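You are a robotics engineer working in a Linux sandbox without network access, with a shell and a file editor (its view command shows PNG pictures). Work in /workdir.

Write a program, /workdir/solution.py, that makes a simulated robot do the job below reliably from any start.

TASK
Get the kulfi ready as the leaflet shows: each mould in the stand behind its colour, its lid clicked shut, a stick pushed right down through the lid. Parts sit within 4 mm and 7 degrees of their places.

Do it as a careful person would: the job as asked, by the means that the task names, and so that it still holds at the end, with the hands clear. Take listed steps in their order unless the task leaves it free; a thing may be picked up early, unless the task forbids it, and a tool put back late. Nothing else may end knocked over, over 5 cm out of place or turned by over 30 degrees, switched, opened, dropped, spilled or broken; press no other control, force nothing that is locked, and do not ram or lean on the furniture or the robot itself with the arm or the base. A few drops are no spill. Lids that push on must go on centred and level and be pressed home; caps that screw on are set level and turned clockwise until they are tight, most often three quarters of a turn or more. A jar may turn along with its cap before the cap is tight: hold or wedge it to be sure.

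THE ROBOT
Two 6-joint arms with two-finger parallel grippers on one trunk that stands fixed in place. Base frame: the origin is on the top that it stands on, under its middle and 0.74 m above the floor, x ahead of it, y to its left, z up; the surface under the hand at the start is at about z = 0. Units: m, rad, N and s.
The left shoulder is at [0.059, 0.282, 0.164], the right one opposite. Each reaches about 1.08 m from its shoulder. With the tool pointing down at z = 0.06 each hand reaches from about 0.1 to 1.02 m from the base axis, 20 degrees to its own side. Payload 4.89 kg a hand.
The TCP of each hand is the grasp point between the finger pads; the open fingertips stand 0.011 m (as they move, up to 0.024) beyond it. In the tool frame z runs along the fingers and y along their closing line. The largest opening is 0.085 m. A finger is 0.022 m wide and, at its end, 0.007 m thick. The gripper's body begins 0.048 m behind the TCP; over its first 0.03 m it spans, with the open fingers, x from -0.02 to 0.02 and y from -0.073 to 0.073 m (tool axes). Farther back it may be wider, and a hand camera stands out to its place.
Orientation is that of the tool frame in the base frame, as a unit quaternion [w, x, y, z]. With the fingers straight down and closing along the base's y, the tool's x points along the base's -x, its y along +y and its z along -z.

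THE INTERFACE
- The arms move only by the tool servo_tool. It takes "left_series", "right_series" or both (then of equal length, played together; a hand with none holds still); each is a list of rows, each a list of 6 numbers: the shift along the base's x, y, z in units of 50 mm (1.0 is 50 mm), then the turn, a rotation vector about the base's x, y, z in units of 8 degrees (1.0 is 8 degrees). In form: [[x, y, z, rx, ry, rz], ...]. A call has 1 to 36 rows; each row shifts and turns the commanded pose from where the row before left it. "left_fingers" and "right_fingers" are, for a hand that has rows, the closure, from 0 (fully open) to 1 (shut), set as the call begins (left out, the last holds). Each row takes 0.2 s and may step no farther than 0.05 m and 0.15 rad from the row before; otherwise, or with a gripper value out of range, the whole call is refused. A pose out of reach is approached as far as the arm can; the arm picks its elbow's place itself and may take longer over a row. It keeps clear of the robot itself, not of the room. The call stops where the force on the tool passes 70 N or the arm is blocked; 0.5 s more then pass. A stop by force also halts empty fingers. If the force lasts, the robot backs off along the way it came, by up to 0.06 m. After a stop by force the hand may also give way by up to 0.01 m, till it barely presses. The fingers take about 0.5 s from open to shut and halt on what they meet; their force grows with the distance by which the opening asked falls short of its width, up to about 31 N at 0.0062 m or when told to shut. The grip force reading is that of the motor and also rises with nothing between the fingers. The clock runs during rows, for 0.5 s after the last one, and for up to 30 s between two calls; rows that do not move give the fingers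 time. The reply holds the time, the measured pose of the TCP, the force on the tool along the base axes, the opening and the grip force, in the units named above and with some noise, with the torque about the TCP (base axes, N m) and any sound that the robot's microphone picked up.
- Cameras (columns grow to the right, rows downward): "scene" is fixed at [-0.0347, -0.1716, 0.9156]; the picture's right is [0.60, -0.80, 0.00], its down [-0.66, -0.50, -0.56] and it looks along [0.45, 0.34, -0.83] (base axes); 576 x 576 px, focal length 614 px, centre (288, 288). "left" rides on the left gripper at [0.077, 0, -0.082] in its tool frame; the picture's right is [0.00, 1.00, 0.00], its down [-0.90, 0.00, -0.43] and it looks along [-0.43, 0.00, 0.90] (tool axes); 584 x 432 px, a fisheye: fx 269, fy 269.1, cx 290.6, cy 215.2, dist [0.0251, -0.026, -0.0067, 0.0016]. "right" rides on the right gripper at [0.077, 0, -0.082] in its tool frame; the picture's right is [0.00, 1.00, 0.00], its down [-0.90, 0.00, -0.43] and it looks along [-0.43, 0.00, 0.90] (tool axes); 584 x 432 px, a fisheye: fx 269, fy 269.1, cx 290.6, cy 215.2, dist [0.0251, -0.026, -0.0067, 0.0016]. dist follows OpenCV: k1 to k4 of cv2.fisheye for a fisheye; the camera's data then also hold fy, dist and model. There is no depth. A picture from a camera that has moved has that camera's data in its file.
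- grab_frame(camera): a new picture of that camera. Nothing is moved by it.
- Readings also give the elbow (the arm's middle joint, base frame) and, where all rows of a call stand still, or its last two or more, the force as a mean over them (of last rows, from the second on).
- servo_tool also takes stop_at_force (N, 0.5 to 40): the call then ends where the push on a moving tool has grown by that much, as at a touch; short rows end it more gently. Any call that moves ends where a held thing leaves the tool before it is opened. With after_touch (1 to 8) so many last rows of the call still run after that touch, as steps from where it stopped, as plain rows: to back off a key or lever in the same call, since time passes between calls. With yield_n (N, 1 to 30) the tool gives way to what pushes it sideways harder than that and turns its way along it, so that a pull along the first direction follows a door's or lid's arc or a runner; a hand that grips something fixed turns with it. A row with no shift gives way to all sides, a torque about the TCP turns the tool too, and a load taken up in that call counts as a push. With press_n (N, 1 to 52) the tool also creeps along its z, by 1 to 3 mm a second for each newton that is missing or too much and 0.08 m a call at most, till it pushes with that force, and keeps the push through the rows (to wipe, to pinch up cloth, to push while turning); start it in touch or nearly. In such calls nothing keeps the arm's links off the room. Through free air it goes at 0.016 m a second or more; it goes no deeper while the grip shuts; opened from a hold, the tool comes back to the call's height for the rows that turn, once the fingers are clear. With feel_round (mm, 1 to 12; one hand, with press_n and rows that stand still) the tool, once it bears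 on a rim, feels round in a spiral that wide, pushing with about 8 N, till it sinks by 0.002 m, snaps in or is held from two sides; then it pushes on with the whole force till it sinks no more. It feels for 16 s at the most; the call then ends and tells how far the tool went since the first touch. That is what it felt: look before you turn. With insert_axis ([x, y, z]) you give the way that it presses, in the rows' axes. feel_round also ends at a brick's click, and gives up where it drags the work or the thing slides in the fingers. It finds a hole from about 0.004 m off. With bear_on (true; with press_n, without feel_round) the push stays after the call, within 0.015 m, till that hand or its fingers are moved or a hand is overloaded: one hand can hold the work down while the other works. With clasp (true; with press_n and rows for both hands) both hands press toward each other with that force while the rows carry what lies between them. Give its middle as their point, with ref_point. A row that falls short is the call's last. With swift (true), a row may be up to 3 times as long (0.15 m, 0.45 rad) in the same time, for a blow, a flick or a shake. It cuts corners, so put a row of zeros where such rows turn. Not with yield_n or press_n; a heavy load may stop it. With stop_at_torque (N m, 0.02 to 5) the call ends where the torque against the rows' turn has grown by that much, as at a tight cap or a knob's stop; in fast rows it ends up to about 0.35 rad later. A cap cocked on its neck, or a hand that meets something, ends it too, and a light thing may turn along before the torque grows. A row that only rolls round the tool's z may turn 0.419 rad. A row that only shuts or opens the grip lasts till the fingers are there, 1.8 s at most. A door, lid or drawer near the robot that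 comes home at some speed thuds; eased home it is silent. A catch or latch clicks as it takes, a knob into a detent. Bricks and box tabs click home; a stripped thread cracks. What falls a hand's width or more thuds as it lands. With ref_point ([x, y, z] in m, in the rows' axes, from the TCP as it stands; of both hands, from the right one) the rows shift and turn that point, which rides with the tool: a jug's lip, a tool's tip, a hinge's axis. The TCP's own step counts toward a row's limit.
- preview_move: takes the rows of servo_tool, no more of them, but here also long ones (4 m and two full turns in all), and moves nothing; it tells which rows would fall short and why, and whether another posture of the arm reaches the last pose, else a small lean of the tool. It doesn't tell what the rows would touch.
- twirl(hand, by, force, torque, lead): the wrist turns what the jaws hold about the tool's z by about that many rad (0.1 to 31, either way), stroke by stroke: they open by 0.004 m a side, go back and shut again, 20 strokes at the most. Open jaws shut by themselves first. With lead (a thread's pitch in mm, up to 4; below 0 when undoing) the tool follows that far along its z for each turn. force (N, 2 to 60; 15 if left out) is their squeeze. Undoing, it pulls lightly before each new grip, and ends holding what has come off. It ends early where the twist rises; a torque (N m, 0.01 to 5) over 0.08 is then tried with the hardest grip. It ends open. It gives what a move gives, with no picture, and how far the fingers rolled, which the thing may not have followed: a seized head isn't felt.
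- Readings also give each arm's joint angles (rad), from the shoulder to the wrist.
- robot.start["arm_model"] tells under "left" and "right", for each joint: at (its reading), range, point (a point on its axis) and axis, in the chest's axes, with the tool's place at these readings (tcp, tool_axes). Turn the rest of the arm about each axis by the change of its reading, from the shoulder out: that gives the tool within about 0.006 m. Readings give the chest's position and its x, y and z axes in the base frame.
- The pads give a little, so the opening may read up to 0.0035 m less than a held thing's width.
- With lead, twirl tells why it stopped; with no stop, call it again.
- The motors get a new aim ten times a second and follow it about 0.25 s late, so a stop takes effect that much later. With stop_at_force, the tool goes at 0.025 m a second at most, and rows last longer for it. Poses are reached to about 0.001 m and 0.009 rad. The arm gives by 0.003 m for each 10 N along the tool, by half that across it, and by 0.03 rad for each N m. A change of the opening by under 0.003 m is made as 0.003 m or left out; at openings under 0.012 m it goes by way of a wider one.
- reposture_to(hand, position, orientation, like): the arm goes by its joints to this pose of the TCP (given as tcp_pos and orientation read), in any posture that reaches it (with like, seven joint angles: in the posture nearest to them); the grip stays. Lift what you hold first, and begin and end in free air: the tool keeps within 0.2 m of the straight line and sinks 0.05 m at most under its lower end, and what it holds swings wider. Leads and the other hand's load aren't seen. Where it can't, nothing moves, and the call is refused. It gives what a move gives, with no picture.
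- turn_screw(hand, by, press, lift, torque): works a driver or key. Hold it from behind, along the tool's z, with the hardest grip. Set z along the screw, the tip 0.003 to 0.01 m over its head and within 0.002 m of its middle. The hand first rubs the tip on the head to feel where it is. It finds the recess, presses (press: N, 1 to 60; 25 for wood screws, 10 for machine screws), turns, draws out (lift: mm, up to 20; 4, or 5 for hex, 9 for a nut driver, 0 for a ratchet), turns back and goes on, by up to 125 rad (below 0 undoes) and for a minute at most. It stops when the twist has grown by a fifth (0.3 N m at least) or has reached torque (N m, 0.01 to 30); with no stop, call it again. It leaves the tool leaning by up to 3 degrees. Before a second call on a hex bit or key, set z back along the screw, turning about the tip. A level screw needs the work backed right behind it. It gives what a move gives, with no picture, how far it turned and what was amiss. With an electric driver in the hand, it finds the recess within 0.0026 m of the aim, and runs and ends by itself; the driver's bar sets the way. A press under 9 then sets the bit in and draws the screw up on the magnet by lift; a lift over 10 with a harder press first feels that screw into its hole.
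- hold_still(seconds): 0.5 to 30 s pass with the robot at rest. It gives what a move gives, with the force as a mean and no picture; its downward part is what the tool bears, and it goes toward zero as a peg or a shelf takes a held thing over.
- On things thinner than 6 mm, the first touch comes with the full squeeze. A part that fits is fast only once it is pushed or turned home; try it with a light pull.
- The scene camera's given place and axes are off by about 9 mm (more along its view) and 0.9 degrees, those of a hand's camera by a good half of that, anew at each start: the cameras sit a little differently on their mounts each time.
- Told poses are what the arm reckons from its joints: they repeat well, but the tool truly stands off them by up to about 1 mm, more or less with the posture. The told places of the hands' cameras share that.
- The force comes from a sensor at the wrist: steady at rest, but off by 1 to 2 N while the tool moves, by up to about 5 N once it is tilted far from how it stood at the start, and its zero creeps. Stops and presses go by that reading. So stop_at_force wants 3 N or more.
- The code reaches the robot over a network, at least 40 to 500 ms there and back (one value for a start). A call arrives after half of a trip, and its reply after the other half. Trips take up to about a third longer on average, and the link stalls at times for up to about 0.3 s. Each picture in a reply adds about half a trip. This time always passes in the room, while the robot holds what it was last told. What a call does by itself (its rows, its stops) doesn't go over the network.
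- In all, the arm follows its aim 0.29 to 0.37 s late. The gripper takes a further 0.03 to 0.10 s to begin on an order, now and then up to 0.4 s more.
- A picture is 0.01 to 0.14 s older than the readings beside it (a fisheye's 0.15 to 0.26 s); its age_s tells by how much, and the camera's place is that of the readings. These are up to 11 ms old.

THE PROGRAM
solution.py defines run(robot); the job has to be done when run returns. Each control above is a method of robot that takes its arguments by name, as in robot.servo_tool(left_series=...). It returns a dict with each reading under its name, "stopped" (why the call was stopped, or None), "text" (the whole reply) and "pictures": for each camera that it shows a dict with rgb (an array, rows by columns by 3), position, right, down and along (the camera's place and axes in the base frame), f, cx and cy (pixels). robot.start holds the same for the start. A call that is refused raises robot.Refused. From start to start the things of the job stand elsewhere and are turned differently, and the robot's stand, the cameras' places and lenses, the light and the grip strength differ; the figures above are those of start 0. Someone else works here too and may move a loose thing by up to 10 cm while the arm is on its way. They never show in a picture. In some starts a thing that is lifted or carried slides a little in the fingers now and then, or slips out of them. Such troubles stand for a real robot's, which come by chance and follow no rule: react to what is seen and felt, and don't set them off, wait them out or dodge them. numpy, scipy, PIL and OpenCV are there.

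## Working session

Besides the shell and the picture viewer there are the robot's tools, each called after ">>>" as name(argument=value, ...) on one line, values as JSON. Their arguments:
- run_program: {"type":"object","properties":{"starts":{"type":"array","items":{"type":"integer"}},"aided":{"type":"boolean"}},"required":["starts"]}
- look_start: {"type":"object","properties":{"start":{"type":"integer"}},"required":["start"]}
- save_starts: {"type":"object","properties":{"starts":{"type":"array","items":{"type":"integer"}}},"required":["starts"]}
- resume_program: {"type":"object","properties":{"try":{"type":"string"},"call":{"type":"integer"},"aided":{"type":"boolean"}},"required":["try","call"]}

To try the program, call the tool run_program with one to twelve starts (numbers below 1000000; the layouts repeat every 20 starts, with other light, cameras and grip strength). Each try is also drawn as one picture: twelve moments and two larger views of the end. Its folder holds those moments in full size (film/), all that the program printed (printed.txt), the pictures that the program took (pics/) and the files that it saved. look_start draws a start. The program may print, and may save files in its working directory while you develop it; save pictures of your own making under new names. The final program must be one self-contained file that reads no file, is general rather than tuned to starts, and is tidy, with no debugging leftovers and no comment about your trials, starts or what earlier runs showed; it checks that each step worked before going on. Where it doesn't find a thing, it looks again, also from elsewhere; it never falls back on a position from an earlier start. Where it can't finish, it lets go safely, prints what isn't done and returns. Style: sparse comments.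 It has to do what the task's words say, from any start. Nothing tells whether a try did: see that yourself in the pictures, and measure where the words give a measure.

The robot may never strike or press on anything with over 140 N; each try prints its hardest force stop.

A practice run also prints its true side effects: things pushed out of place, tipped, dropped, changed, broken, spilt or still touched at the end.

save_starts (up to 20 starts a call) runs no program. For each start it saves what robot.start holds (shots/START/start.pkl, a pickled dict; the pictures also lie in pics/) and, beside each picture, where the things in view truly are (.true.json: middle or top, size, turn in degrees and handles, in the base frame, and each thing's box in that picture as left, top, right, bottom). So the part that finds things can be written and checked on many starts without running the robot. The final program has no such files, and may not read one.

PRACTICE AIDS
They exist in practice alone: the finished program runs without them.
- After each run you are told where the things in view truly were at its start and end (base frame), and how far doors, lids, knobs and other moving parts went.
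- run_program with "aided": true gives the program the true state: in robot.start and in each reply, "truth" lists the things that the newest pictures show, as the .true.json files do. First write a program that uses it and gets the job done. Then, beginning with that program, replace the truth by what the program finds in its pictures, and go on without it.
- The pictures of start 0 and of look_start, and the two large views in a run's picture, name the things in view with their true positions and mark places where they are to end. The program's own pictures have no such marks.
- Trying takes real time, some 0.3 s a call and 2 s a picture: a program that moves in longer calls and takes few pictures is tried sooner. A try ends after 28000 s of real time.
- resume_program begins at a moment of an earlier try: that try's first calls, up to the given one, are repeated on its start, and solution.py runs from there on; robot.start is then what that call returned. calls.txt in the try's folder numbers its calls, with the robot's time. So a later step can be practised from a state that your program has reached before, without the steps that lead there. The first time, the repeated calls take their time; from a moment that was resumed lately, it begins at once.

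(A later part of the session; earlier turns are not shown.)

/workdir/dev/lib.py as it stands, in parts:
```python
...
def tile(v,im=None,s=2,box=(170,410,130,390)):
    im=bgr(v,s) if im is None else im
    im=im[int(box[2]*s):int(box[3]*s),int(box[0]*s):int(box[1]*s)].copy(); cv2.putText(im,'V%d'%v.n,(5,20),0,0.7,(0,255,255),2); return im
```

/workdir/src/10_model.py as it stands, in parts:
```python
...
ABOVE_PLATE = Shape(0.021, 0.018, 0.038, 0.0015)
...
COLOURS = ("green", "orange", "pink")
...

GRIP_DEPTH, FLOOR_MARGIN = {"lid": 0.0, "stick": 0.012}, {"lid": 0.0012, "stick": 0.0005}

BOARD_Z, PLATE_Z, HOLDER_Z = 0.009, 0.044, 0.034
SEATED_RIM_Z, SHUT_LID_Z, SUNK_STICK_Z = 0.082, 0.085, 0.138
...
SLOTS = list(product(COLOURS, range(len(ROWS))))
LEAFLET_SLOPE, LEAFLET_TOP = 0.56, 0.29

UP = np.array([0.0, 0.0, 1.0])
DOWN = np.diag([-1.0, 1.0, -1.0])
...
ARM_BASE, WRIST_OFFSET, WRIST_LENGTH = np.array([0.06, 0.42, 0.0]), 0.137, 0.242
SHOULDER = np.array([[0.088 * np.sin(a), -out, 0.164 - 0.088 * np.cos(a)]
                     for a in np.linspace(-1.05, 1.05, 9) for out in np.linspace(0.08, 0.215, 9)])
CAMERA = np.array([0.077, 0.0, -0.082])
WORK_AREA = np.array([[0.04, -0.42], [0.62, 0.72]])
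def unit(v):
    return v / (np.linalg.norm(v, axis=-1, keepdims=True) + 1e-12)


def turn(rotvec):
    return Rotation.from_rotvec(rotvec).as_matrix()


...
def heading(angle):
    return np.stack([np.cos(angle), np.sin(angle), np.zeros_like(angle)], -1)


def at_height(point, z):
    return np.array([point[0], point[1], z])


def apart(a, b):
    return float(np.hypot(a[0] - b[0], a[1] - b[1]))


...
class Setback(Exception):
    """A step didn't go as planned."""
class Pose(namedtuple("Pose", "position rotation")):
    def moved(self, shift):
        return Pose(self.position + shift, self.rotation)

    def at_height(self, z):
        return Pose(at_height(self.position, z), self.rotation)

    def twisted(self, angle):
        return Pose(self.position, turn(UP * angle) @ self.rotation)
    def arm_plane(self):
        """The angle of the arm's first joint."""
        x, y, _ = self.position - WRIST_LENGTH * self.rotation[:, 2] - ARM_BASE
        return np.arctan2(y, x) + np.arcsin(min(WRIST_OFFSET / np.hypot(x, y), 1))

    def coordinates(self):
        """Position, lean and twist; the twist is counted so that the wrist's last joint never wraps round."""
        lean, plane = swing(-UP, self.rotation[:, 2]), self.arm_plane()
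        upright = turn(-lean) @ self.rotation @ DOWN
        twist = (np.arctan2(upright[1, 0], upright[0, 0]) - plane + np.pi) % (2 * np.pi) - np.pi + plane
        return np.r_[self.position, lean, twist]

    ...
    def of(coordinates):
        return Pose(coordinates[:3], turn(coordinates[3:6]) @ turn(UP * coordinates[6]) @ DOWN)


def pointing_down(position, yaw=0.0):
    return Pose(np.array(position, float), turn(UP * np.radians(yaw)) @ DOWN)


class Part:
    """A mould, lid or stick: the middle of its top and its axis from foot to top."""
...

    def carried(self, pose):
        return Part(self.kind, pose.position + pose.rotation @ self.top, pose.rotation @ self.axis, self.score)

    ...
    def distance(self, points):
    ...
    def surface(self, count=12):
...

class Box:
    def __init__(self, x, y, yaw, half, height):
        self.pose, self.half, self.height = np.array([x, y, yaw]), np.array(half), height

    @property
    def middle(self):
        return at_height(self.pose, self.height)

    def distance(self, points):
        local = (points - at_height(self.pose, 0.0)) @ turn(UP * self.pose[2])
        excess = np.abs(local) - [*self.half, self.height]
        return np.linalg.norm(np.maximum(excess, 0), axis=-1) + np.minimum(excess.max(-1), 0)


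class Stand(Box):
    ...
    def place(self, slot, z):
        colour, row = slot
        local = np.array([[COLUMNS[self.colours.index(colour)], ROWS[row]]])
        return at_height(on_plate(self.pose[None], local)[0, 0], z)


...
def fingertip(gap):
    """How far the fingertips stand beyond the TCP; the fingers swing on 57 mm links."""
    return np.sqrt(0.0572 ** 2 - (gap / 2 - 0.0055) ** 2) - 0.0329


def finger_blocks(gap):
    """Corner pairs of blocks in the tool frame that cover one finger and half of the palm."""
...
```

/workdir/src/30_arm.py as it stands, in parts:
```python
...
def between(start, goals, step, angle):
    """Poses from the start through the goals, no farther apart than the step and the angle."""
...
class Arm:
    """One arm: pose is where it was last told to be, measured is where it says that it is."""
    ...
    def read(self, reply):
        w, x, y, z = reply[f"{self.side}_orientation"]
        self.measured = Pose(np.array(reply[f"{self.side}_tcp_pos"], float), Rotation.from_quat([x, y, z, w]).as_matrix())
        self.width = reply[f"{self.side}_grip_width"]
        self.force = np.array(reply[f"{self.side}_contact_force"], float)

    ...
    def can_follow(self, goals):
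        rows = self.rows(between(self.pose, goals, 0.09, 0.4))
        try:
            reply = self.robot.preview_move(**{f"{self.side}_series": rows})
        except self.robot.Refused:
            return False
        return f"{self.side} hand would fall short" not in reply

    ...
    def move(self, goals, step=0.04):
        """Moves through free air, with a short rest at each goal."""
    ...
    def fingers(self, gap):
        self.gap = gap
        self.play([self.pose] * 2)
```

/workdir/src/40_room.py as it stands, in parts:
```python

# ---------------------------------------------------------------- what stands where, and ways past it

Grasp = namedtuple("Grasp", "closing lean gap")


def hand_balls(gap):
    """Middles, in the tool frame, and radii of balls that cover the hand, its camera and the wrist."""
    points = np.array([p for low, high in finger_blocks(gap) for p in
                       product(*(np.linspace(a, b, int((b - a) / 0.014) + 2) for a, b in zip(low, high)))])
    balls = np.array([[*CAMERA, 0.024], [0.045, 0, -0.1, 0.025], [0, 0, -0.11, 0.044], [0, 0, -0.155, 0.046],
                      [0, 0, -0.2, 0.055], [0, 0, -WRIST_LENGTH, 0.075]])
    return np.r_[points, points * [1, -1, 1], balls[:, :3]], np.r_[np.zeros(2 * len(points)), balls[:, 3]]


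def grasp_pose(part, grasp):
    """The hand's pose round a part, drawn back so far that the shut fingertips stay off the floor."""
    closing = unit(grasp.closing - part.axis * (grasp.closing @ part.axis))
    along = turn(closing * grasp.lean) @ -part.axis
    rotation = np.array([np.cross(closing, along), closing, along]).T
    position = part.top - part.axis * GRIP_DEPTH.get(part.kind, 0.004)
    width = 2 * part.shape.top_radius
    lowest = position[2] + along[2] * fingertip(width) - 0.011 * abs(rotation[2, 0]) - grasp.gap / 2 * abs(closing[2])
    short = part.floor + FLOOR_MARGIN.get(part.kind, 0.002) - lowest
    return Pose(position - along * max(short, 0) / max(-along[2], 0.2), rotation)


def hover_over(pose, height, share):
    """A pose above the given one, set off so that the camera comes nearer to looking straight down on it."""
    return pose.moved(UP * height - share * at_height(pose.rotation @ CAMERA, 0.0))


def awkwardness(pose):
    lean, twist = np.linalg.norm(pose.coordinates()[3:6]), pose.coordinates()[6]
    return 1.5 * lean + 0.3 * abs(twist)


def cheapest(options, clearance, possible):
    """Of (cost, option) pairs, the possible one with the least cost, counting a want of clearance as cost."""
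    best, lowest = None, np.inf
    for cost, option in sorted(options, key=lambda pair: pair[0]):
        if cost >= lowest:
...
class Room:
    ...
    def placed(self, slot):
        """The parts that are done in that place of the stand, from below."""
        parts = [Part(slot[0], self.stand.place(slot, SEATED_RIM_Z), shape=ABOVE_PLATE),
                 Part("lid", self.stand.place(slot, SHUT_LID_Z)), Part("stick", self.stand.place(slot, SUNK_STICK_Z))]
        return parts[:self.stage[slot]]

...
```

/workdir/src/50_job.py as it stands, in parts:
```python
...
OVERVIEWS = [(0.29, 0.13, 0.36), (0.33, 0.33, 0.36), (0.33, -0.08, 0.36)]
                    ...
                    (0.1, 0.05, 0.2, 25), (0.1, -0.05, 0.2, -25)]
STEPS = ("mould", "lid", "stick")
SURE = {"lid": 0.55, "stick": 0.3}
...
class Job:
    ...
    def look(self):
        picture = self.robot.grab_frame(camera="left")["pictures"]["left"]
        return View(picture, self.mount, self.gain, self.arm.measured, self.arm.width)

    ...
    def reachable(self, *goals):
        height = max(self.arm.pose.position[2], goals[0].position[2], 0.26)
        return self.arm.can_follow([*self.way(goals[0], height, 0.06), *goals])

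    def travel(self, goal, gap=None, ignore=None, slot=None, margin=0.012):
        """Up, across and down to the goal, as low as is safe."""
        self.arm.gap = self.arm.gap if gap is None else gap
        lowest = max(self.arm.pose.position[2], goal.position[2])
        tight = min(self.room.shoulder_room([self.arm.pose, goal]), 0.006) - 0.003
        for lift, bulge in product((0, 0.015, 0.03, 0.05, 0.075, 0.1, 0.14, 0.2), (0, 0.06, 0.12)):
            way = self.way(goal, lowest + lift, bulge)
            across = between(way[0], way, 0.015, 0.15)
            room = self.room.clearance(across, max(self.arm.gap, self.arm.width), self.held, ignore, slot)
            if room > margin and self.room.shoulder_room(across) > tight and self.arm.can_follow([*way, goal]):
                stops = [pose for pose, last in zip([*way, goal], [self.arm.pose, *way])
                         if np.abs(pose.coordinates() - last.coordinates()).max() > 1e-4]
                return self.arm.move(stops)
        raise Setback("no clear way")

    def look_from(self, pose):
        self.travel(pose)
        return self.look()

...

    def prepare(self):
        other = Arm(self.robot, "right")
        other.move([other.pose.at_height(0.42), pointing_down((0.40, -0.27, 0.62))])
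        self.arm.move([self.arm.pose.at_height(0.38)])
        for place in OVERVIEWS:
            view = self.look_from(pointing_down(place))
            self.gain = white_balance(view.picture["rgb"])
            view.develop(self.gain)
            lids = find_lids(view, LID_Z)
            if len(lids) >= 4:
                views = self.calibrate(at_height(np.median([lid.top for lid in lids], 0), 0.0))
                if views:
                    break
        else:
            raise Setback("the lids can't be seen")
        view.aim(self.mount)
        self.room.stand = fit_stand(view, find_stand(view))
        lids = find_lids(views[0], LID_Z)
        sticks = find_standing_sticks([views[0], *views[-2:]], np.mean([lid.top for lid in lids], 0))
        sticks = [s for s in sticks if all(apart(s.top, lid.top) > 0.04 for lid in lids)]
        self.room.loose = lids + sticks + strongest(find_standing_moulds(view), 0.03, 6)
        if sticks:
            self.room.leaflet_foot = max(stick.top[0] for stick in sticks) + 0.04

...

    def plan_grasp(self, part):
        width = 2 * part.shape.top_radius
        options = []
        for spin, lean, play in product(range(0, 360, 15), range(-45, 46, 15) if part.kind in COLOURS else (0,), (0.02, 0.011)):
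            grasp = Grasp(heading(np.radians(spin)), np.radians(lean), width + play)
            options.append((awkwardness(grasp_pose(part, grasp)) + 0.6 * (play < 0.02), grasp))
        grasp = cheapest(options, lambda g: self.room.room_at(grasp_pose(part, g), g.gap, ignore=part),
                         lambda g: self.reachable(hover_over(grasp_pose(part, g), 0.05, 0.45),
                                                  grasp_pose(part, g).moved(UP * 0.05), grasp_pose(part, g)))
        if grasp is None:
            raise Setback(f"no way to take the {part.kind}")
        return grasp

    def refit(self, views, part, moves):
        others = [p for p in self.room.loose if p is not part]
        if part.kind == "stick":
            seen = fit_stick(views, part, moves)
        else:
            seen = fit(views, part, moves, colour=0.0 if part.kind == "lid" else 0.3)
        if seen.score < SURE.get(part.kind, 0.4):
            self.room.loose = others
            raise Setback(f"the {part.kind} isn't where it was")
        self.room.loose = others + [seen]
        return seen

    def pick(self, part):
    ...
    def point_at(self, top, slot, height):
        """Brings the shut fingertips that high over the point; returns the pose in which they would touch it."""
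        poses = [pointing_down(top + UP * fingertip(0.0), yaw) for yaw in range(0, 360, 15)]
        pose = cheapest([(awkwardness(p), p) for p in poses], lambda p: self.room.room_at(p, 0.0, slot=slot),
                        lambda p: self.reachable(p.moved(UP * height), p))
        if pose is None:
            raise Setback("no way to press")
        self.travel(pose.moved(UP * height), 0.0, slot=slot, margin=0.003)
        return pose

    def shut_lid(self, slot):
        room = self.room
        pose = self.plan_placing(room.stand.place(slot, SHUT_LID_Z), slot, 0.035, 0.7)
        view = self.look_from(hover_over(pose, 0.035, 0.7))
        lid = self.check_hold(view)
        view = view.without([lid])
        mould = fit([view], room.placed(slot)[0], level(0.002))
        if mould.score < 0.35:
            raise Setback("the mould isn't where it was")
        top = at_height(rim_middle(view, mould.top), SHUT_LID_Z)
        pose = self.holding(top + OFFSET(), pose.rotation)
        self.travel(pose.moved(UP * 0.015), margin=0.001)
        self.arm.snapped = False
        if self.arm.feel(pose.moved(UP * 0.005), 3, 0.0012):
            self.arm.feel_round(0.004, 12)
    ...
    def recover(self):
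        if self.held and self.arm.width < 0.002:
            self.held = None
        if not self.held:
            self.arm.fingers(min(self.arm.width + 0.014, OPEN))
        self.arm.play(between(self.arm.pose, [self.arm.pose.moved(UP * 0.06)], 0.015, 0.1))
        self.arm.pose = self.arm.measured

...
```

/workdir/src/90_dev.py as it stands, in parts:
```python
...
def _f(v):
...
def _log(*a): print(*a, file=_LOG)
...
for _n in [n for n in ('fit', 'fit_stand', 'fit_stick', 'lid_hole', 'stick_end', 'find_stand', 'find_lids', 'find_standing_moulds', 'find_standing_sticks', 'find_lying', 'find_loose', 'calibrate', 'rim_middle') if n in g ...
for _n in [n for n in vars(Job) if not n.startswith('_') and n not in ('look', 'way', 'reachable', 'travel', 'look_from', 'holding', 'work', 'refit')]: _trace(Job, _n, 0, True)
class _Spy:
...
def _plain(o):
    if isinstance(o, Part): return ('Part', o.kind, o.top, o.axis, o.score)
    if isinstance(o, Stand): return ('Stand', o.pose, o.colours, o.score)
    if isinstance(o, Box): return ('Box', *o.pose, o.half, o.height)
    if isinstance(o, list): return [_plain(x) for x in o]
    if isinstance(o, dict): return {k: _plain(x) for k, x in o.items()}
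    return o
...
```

View /workdir/dev/m1.png

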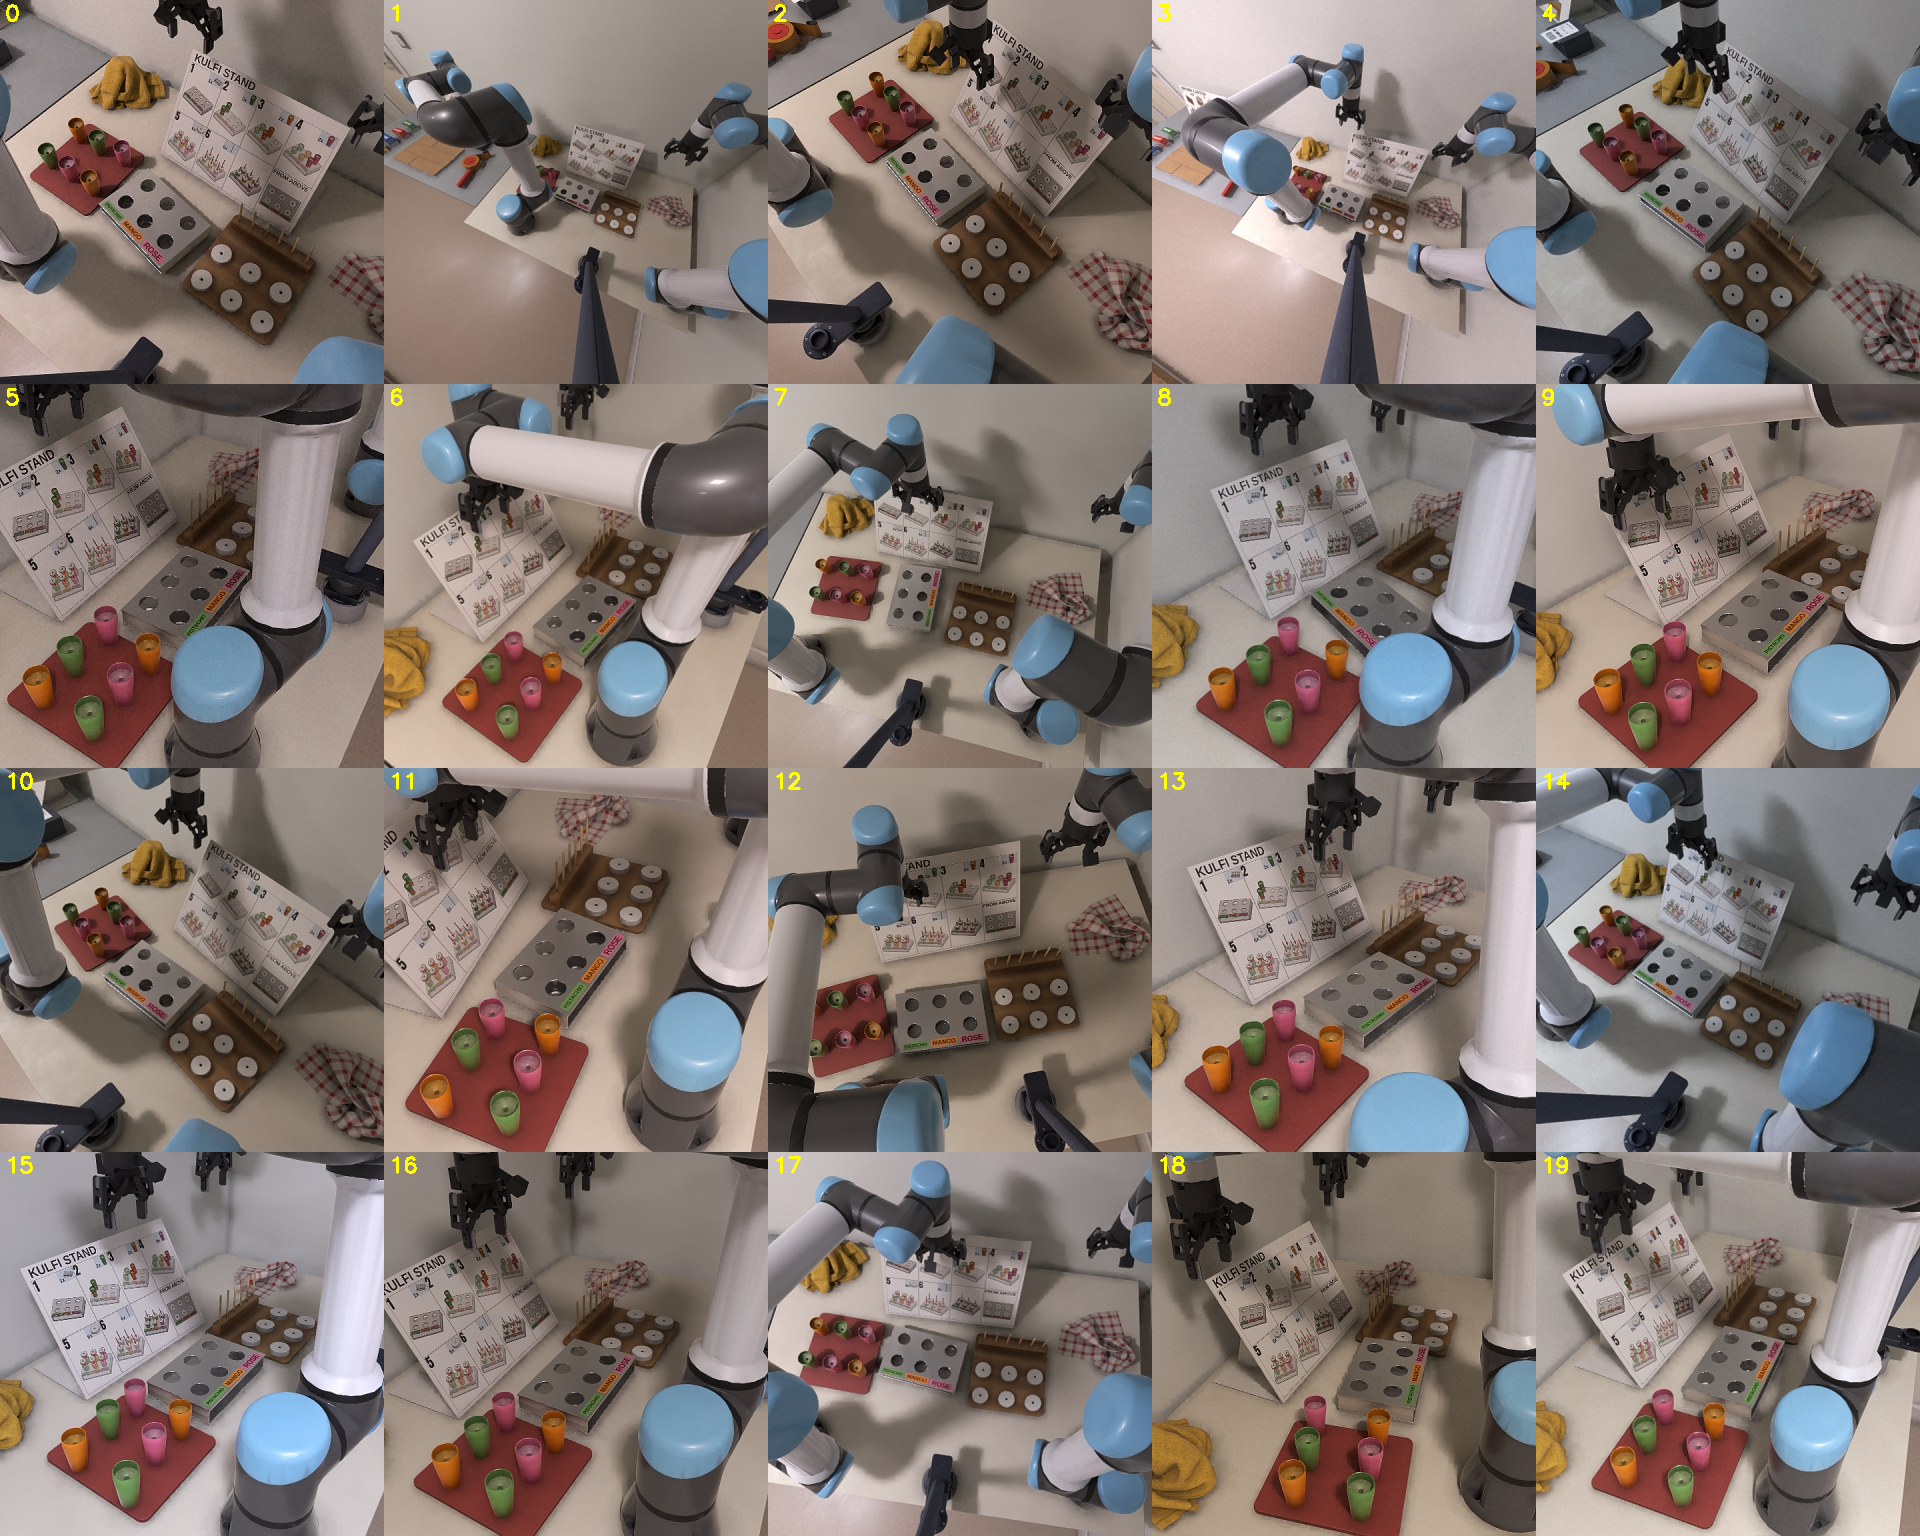

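```bash
cd /workdir && cp -r src dev/src_v1 && python3 - <<'E'
def sub(f,a,b):
    s=open(f).read(); assert s.count(a)==1,(f,a,s.count(a)); open(f,'w').write(s.replace(a,b))
M='src/10_model.py'; V='src/20_vision.py'; A='src/30_arm.py'; R='src/40_room.py'; J='src/50_job.py'; D='src/90_dev.py'
sub(M,'''GRIP_DEPTH, FLOOR_MARGIN = {"lid": 0.0, "stick": 0.012}, {"lid": 0.0012, "stick": 0.0005}
''','''# how far from its top a part is gripped, how far from the fingertips, and how high they stay over the floor
Grip = namedtuple("Grip", "depth from_tip margin")
GRIPS = {**dict.fromkeys(COLOURS, Grip(0.004, 0.022, 0.002)), "lid": Grip(0.0063, 0.009, 0.0012),
         "stick": Grip(0.012, 0.024, 0.0005)}
''')
sub(M,'LEAFLET_SLOPE, LEAFLET_TOP = 0.56, 0.29','LEAFLET_SLOPE, LEAFLET_TOP, LEAFLET_HALF, WALL_X = 0.56, 0.29, 0.25, 0.66')
sub(M,'''SHOULDER = np.array([[0.088 * np.sin(a), -out, 0.164 - 0.088 * np.cos(a)]
                     for a in np.linspace(-1.05, 1.05, 9) for out in np.linspace(0.08, 0.215, 9)])
''','''SHOULDER = np.array([[radius * np.sin(angle), -out, 0.164 - radius * np.cos(angle)]
                     for radius, end in ((0.088, 0.185), (0.06, 0.215))
                     for angle in np.linspace(-1.2, 1.2, 11) for out in np.linspace(0.085, end, 8)])
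''')
sub(M,'''    def carried(self, pose):''','''    def moved(self, shift):
        return Part(self.kind, self.top + shift, self.axis, self.score, self.shape)

    def flipped(self):
        return Part(self.kind, self.foot, -self.axis, self.score)

    def carried(self, pose):''')
sub(M,'''class Box:''','''def resting(kind, spot, axis):
    """A part with that axis that rests on the floor with its middle over the spot."""
    part = Part(kind, spot, axis)
    return part.moved(spot - at_height(part.middle, part.floor))


def tipped(tilt, bearing):
    return heading(bearing) * np.sin(np.radians(tilt)) + UP * np.cos(np.radians(tilt))


class Box:''')
sub(M,'''UP = np.array''','''REST_TILTS = {**dict.fromkeys(COLOURS, (0, 85.4, 180)), "lid": (0, 90, 180), "stick": (90,)}

UP = np.array''')
open(R,'w').write('''

# ---------------------------------------------------------------- what stands where, and ways past it

Grasp = namedtuple("Grasp", "closing lean gap")


def hand_balls(gap):
    """Middles, in the tool frame, and radii of balls that cover the hand, its camera and the wrist."""
    points = np.array([p for low, high in finger_blocks(gap) for p in
                       product(*(np.linspace(a, b, int((b - a) / 0.014) + 2) for a, b in zip(low, high)))])
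    balls = np.array([[*CAMERA, 0.024], [0.045, 0, -0.1, 0.025], [0, 0, -0.11, 0.044], [0, 0, -0.155, 0.046],
                      [0, 0, -0.2, 0.055], [0, 0, -WRIST_LENGTH, 0.075]])
    return np.r_[points, points * [1, -1, 1], balls[:, :3]], np.r_[np.zeros(2 * len(points)), balls[:, 3]]


def off_the_floor(pose, part, gap):
    """The pose, raised so far that the fingertips stay off the floor on which the part rests."""
    across, closing, along = pose.rotation[2]
    lowest = pose.position[2] + along * fingertip(2 * part.shape.top_radius) - 0.011 * abs(across) - gap / 2 * abs(closing)
    return pose.moved(UP * max(part.floor + GRIPS[part.kind].margin - lowest, 0))


def grasp_pose(part, grasp):
    """The hand's pose round a part; lean is the angle between the fingers and the part's axis."""
    closing = unit(grasp.closing - part.axis * (grasp.closing @ part.axis))
    along = turn(closing * np.radians(grasp.lean)) @ -part.axis
    depth, from_tip, _ = GRIPS[part.kind]
    position = part.top - part.axis * depth - along * (fingertip(2 * part.shape.top_radius) - from_tip)
    return off_the_floor(Pose(position, np.array([np.cross(closing, along), closing, along]).T), part, grasp.gap)


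def hover_over(pose, height, share):
    """A pose above the given one, set off so that the camera comes nearer to looking straight down on it."""
    return pose.moved(UP * height - share * at_height(pose.rotation @ CAMERA, 0.0))


def slant(pose):
    return float(np.degrees(np.arccos(np.clip(-pose.rotation[2, 2], -1, 1))))


def slant_cost(degrees):
    return 0.02 * degrees + 0.08 * max(degrees - 50, 0)


def awkwardness(pose):
    return slant_cost(slant(pose)) + 0.3 * abs(pose.coordinates()[6])


def grasp_options(part, most_lean):
    """Grasps with their costs; a part that can't be set upright from a grasp has to be put down on the way."""
    radius = part.shape.top_radius
    level_line = unit(np.cross(UP, part.axis)) if 10 < part.tilt < 170 else np.array([0.0, 1.0, 0.0])
    leans = range(-most_lean, 1 if part.kind == "stick" else most_lean + 1, 15)
    for spin, lean, play in product(range(0, 360, 15), leans, (0.02, 0.011)):
        grasp = Grasp(turn(part.axis * np.radians(spin)) @ level_line, lean, 2 * radius + play)
        if abs(grasp.closing[2]) * grasp.gap > 0.9 * radius:
            continue
        pose = grasp_pose(part, grasp)
        if slant(pose) < 62:
            onward = min(tilt / 30 + slant_cost(abs(abs(lean) - tilt)) for tilt in (0, 90, 180))
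            yield awkwardness(pose) + onward + 0.6 * (play < 0.02) + 2 * (part.kind == "lid" and lean != 0), grasp


def cheapest(options, clearance, possible):
    """Of (cost, option) pairs, the possible one with the least cost, counting a want of clearance as cost."""
    waiting = []
    for cost, option in [*sorted(options, key=lambda pair: pair[0]), (np.inf, None)]:
        waiting.sort(key=lambda pair: -pair[0])
        while waiting and waiting[-1][0] <= cost:
            if possible(waiting[-1][1]):
                return waiting[-1][1]
            waiting.pop()
        if option is not None and (room := clearance(option)) > 0.001:
            waiting.append((cost + 200 * max(0.008 - room, 0), option))
    return None


class Room:
    def __init__(self):
        self.stand, self.holder, self.leaflet = None, None, None
        self.loose, self.spots = [], []
        self.stage = dict.fromkeys(SLOTS, 0)

    def finished(self, slot):
        """The parts of one place of the stand as they are to end, from below."""
        return [Part(slot[0], self.stand.place(slot, SEATED_RIM_Z), shape=ABOVE_PLATE),
                Part("lid", self.stand.place(slot, SHUT_LID_Z)), Part("stick", self.stand.place(slot, SUNK_STICK_Z))]

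    def in_stand(self, besides=None):
        return [part for slot in SLOTS if slot != besides and self.stand
                for part in self.finished(slot)[:self.stage[slot]]]

    def background_distance(self, points):
        """The distance from the wall and from the leaflet, which leans back from its foot."""
        x, y, z = points.T
        if self.leaflet is None:
            return WALL_X - x
        foot, middle = self.leaflet
        leaflet = np.max([0.87 * (foot + LEAFLET_SLOPE * z - x), z - LEAFLET_TOP, np.abs(y - middle) - LEAFLET_HALF], 0)
        return np.minimum(leaflet, WALL_X - x)

    def shoulder_room(self, poses):
        """The least distance of the parts from the housing at the foot of the upper arm, which swings low."""
        points = np.concatenate([ARM_BASE + SHOULDER @ turn(UP * pose.arm_plane()).T for pose in poses])
        return min([0.03] + [part.distance(points).min() for part in (*self.loose, *self.in_stand())])

    def clearance(self, poses, gap, held=None, ignore=None, slot=None):
        """The least distance of the hand, and of what it holds, from everything known."""
        points, radii = hand_balls(gap)
        if held:
            points = np.r_[points, held.surface()]
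            radii = np.pad(radii, (0, len(points) - len(radii)))
        points = np.concatenate([pose.position + points @ pose.rotation.T for pose in poses])
        radii = np.tile(radii, len(poses))
        floor = points[:, 2] - radii + np.where(radii > 0, -BOARD_Z, 0.008)
        least = min((self.background_distance(points) - radii).min(), floor.min(), 0.03)
        low = points[:, 2] - radii < 0.2
        if low.any():
            points, radii = points[low], radii[low]
            for thing in (self.stand, self.holder, *self.in_stand(slot), *self.loose):
                if thing and thing is not ignore:
                    least = min(least, (thing.distance(points) - radii).min())
        return least

    def room_at(self, pose, gap, **besides):
        return min(self.clearance([pose], gap, **besides), self.shoulder_room([pose]))
''')
s=open(J).read()
a=s.index('    def prepare'); b=s.index('        self.arm.move([self.arm.pose.at_height(0.38)])')
s=s[:a]+'''    def views_round(self, centre):
        """Three pictures of a place, from as near above it as the arm can get."""
        views = []
        for yaw in sorted((-90, 0, 90), key=lambda yaw: -yaw * self.arm.pose.coordinates()[6]):
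            for share, height in ((0, 0.2), (0.15, 0.22), (0.3, 0.25), (0.6, 0.3), (1, 0.36)):
                pose = pointing_down(at_height(centre + share * (OVERVIEWS[0] - centre), height), yaw)
                if self.room.room_at(pose, self.arm.gap, held=self.held) > 0.013 and (way := self.plan_way(pose)):
                    self.arm.move(way)
                    views.append(self.look())
                    break
        return views

    def prepare(self):
        other = Arm(self.robot, "right")
        other.move([other.pose.at_height(0.42), pointing_down((0.42, -0.22, 0.62)), Pose.of(PARKED)])
'''+s[b:]
a=s.index('    def travel'); b=s.index('    def look_from')
s=s[:a]+'''    def plan_way(self, goal, ignore=None, slot=None, margin=0.012):
        """Up, across and down to the goal, as low as is safe."""
        lowest = max(self.arm.pose.position[2], goal.position[2])
        tight = min(self.room.shoulder_room([self.arm.pose, goal]), 0.006) - 0.003
        for lift, bulge in product((0, 0.015, 0.03, 0.05, 0.075, 0.1, 0.14, 0.2), (0, 0.06, 0.12)):
            way = self.way(goal, lowest + lift, bulge)
            across = between(way[0], way, 0.015, 0.15)
            room = self.room.clearance(across, max(self.arm.gap, self.arm.width), self.held, ignore, slot)
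            if room > margin and self.room.shoulder_room(across) > tight and self.arm.can_follow([*way, goal]):
                return [pose for pose, last in zip([*way, goal], [self.arm.pose, *way])
                        if np.abs(pose.coordinates() - last.coordinates()).max() > 1e-4] or [goal]
        return None

    def travel(self, goal, **options):
        way = self.plan_way(goal, **options)
        if way is None:
            raise Setback("no clear way")
        self.arm.move(way)

'''+s[b:]
s=s.replace("STEPS = (","PARKED = np.array([0.33, -0.105, 0.88, 0.785, -1.36, 0.0, 0.524])\nSTEPS = (")
s=s.replace('''            self.room.leaflet_foot = max(stick.top[0] for stick in sticks) + 0.04''','''            self.room.leaflet = (max(stick.top[0] for stick in sticks) + 0.04, self.room.stand.pose[1])''')
a=s.index('    def plan_grasp'); b=s.index('    def refit')
s=s[:a]+'''    def plan_grasp(self, part, most_lean=180):
        def possible(grasp):
            pose = grasp_pose(part, grasp)
            return self.reachable(hover_over(pose, 0.05, 0.45), pose.moved(UP * 0.05), pose, pose.moved(UP * 0.11))

        return cheapest(grasp_options(part, most_lean),
                        lambda g: self.room.room_at(grasp_pose(part, g), g.gap, ignore=part), possible)

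'''+s[b:]
s=s.replace("self.travel(pose.moved(UP * height), 0.0, slot=slot, margin=0.003)","self.arm.gap = 0.0\n        self.travel(pose.moved(UP * height), slot=slot, margin=0.003)").replace('room.placed(slot)','room.finished(slot)')
open(J,'w').write(s)
sub(D,"'look', 'way',","'look', 'way', 'plan_way',")
E
cat > dev/extra.py <<'E'
def _drop(self,part,rng):
    room,arm=self.room,self.arm
    self.pick(part); kind=self.held.kind
    start=arm.pose; high={'stick':0.25,'lid':0.13}.get(kind,0.17)
    u=rng.random(); s=0 if u<0.3 else rng.uniform(0,0.9)
    z=high if s else rng.uniform(start.position[2]+0.03,high)
    p=at_height(start.position+s*(room.stand.middle-start.position)+np.r_[rng.normal(0,0.012,2),0],z)
    tilt=heading(rng.uniform(0,6.3))*np.radians(rng.choice([4,8,25,45] if kind=='lid' else [3,6,12]))
    arm.move([start.at_height(z),Pose(p,turn(tilt)@start.rotation)])
    arm.gap=arm.width+0.02; self.held=None
    arm.move([arm.pose.moved(UP*0.05)])
    _log('DROPPED',kind,_f(p)); vs=self.views_round(at_height(p,0)); _marks.append((kind,p,[v.n for v in vs],_plain(room.loose)))
    _pk.dump(_marks,open('marks.pkl','wb'))
_marks=[]
def _work(self):
    self.prepare(); room=self.room; rng=np.random.default_rng(int(self.mount[0]*1e7)%1000)
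    upto=int(rng.integers(0,3)) if False else _UPTO
    for stage,slot in product(range(3),SLOTS):
        kind=STEPS[stage] if stage else slot[0]
        try:
            parts=[p for p in room.loose if p.kind==kind]
            part=min(parts,key=lambda p:apart(p.top,room.stand.middle))
            if stage==0 and SLOTS.index(slot) in _SKIP or stage>0 and (SLOTS.index(slot) in _SKIP or stage==2 and SLOTS.index(slot)%2): _drop(self,part,rng)
            elif room.stage[slot]==stage:
                self.pick(part); (self.seat_mould,self.shut_lid,self.sink_stick)[stage](slot); room.stage[slot]+=1
        except (Setback,ValueError) as e:
            print(stage,slot,e); self.recover()
            if self.held: self.arm.fingers(0.07); self.held=None
_UPTO=0; _SKIP=(1,3,4,5)
Job.work=_work
E
./build.sh
```

```text
1321 solution.py
```

>>> run_program(starts=[43,40,48], aided=true)

```text
start 43: the program crashed; ended at 8 s after 2 calls; force stops 0; side effects: none; picture: runs/012_start43/film.png
truly, at the start (base frame, m): kulfi stand middle [0.223, 0.162, 0.022], turned -93.0 degrees; green mould middle [0.312, 0.435, 0.046], turned -89.0 degrees; bamboo stick middle [0.327, -0.021, 0.064], turned -90.0 degrees; green mould middle [0.201, 0.51, 0.046], turned -89.0 degrees; bamboo stick middle [0.327, -0.057, 0.064], turned -90.0 degrees; orange mould middle [0.203, 0.358, 0.046], turned -89.0 degrees; bamboo stick middle [0.327, -0.093, 0.064], turned -90.0 degrees; orange mould middle [0.311, 0.511, 0.046], turned -89.0 degrees; bamboo stick middle [0.327, -0.129, 0.064], turned -90.0 degrees; pink mould middle [0.202, 0.434, 0.046], turned -89.0 degrees; bamboo stick middle [0.327, -0.165, 0.064], turned -90.0 degrees; pink mould middle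 [0.313, 0.359, 0.046], turned -89.0 degrees; bamboo stick middle [0.327, -0.201, 0.064], turned -90.0 degrees; mould lid middle [0.159, -0.031, 0.016], turned 90.0 degrees; mould lid middle [0.159, -0.111, 0.016], turned 90.0 degrees; mould lid middle [0.159, -0.191, 0.016], turned 90.0 degrees
truly, at the end (base frame, m): kulfi stand middle [0.223, 0.162, 0.022], turned -93.0 degrees; green mould middle [0.312, 0.435, 0.046], turned -89.0 degrees; bamboo stick middle [0.327, -0.021, 0.064], turned -90.0 degrees; green mould middle [0.201, 0.51, 0.046], turned -89.0 degrees; bamboo stick middle [0.327, -0.057, 0.064], turned -90.0 degrees; orange mould middle [0.203, 0.358, 0.046], turned -89.0 degrees; bamboo stick middle [0.327, -0.093, 0.064], turned -90.0 degrees; orange mould middle [0.311, 0.511, 0.046], turned -89.0 degrees; bamboo stick middle [0.327, -0.129, 0.064], turned -90.0 degrees; pink mould middle [0.202, 0.434, 0.046], turned -89.0 degrees; bamboo stick middle [0.327, -0.165, 0.064], turned -90.0 degrees; pink mould middle [0.313, 0.359, 0.046], turned -89.0 degrees; bamboo stick middle [0.327, -0.201, 0.064], turned -90.0 degrees; mould lid middle [0.159, -0.031, 0.016], turned 90.0 degrees; mould lid middle [0.159, -0.111, 0.016], turned 90.0 degrees; mould lid middle [0.159, -0.191, 0.016], turned 90.0 degrees
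Traceback (most recent call last):
  File "solution.py", line 1319, in run
    try: _run0(_Spy(robot))
         ~~~~~^^^^^^^^^^^^^
  File "solution.py", line 1224, in run
    job.work()
    ~~~~~~~~^^
  File "<string>", line 16, in _work
  File "solution.py", line 1310, in _prepare
    if self.robot.start['clock'] < 1: return _prepare0(self)
                                             ~~~~~~~~~^^^^^^
  File "solution.py", line 1252, in w
    try: r = fn(*a, **k)
             ~~^^^^^^^^^
  File "solution.py", line 954, in prepare
    view = self.look_from(pointing_down(place))
  File "solution.py", line 932, in look_from
    self.travel(pose)
    ~~~~~~~~~~~^^^^^^
  File "solution.py", line 928, in travel
    raise Setback("no clear way")
<run_path>.Setback: no clear way

start 40: the program crashed; ended at 7 s after 1 calls; force stops 0; side effects: none; picture: runs/012_start40/film.png
truly, at the start (base frame, m): kulfi stand middle [0.317, 0.206, 0.022], turned -100.0 degrees; green mould middle [0.398, 0.467, 0.046], turned -89.0 degrees; bamboo stick middle [0.427, 0.029, 0.064], turned -90.0 degrees; green mould middle [0.287, 0.541, 0.046], turned -89.0 degrees; bamboo stick middle [0.427, -0.007, 0.064], turned -90.0 degrees; orange mould middle [0.289, 0.389, 0.046], turned -89.0 degrees; bamboo stick middle [0.427, -0.043, 0.064], turned -90.0 degrees; orange mould middle [0.397, 0.543, 0.046], turned -89.0 degrees; bamboo stick middle [0.427, -0.079, 0.064], turned -90.0 degrees; pink mould middle [0.288, 0.465, 0.046], turned -89.0 degrees; bamboo stick middle [0.427, -0.115, 0.064], turned -90.0 degrees; pink mould middle [0.41, 0.388, 0.046], turned 38.0 degrees; bamboo stick middle [0.427, -0.151, 0.064], turned -90.0 degrees; mould lid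 middle [0.259, 0.019, 0.016], turned 90.0 degrees; mould lid middle [0.259, -0.061, 0.016], turned 90.0 degrees; mould lid middle [0.259, -0.141, 0.016], turned 90.0 degrees
truly, at the end (base frame, m): kulfi stand middle [0.317, 0.206, 0.022], turned -100.0 degrees; green mould middle [0.398, 0.467, 0.046], turned -89.0 degrees; bamboo stick middle [0.427, 0.029, 0.064], turned -90.0 degrees; green mould middle [0.287, 0.541, 0.046], turned -89.0 degrees; bamboo stick middle [0.427, -0.007, 0.064], turned -90.0 degrees; orange mould middle [0.289, 0.389, 0.046], turned -89.0 degrees; bamboo stick middle [0.427, -0.043, 0.064], turned -90.0 degrees; orange mould middle [0.397, 0.543, 0.046], turned -89.0 degrees; bamboo stick middle [0.427, -0.079, 0.064], turned -90.0 degrees; pink mould middle [0.288, 0.465, 0.046], turned -89.0 degrees; bamboo stick middle [0.427, -0.115, 0.064], turned -90.0 degrees; pink mould middle [0.41, 0.388, 0.046], turned 38.0 degrees; bamboo stick middle [0.427, -0.151, 0.064], turned -90.0 degrees; mould lid middle [0.259, 0.019, 0.016], turned 90.0 degrees; mould lid middle [0.259, -0.061, 0.016], turned 90.0 degrees; mould lid middle [0.259, -0.141, 0.016], turned 90.0 degrees
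Traceback (most recent call last):
  File "solution.py", line 1319, in run
    try: _run0(_Spy(robot))
         ~~~~~^^^^^^^^^^^^^
  File "solution.py", line 1224, in run
    job.work()
    ~~~~~~~~^^
  File "<string>", line 16, in _work
  File "solution.py", line 1310, in _prepare
    if self.robot.start['clock'] < 1: return _prepare0(self)
                                             ~~~~~~~~~^^^^^^
  File "solution.py", line 1252, in w
    try: r = fn(*a, **k)
             ~~^^^^^^^^^
  File "solution.py", line 951, in prepare
    other.move([other.pose.at_height(0.42), pointing_down((0.42, -0.22, 0.62)), Pose.of(PARKED)])
    ~~~~~~~~~~^^^^^^^^^^^^^^^^^^^^^^^^^^^^^^^^^^^^^^^^^^^^^^^^^^^^^^^^^^^^^^^^^^^^^^^^^^^^^^^^^^^
  File "solution.py", line 712, in move
    raise Setback(stopped)
<run_path>.Setback: stopped in row 32 (right hand): the arm was blocked (forearm on something outside); the commanded pose is now the measured one

start 48: the program ran to its end; ended at 466 s after 367 calls; force stops 0; side effects: none; picture: runs/012_start48/film.png
truly, at the start (base frame, m): kulfi stand middle [0.297, 0.175, 0.022], turned 165.0 degrees; green mould middle [0.341, 0.446, 0.046], turned -83.0 degrees; bamboo stick middle [0.377, -0.021, 0.064], turned -90.0 degrees; green mould middle [0.223, 0.509, 0.046], turned -83.0 degrees; bamboo stick middle [0.377, -0.057, 0.064], turned -90.0 degrees; orange mould middle [0.244, 0.345, 0.046], turned 171.0 degrees; bamboo stick middle [0.377, -0.093, 0.064], turned -90.0 degrees; orange mould middle [0.347, 0.523, 0.046], turned 152.0 degrees; bamboo stick middle [0.377, -0.129, 0.064], turned -90.0 degrees; pink mould middle [0.232, 0.433, 0.046], turned -83.0 degrees; bamboo stick middle [0.377,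 -0.165, 0.064], turned -90.0 degrees; pink mould middle [0.356, 0.358, 0.046], turned 36.0 degrees; bamboo stick middle [0.377, -0.201, 0.064], turned -90.0 degrees; mould lid middle [0.209, -0.031, 0.016], turned 90.0 degrees; mould lid middle [0.209, -0.111, 0.016], turned 90.0 degrees; mould lid middle [0.209, -0.191, 0.016], turned 90.0 degrees
truly, at the end (base frame, m): 
0 ('orange', 0) the orange isn't where it was
0 ('pink', 0) the pink isn't where it was
2 ('orange', 1) the stick isn't where it was
```

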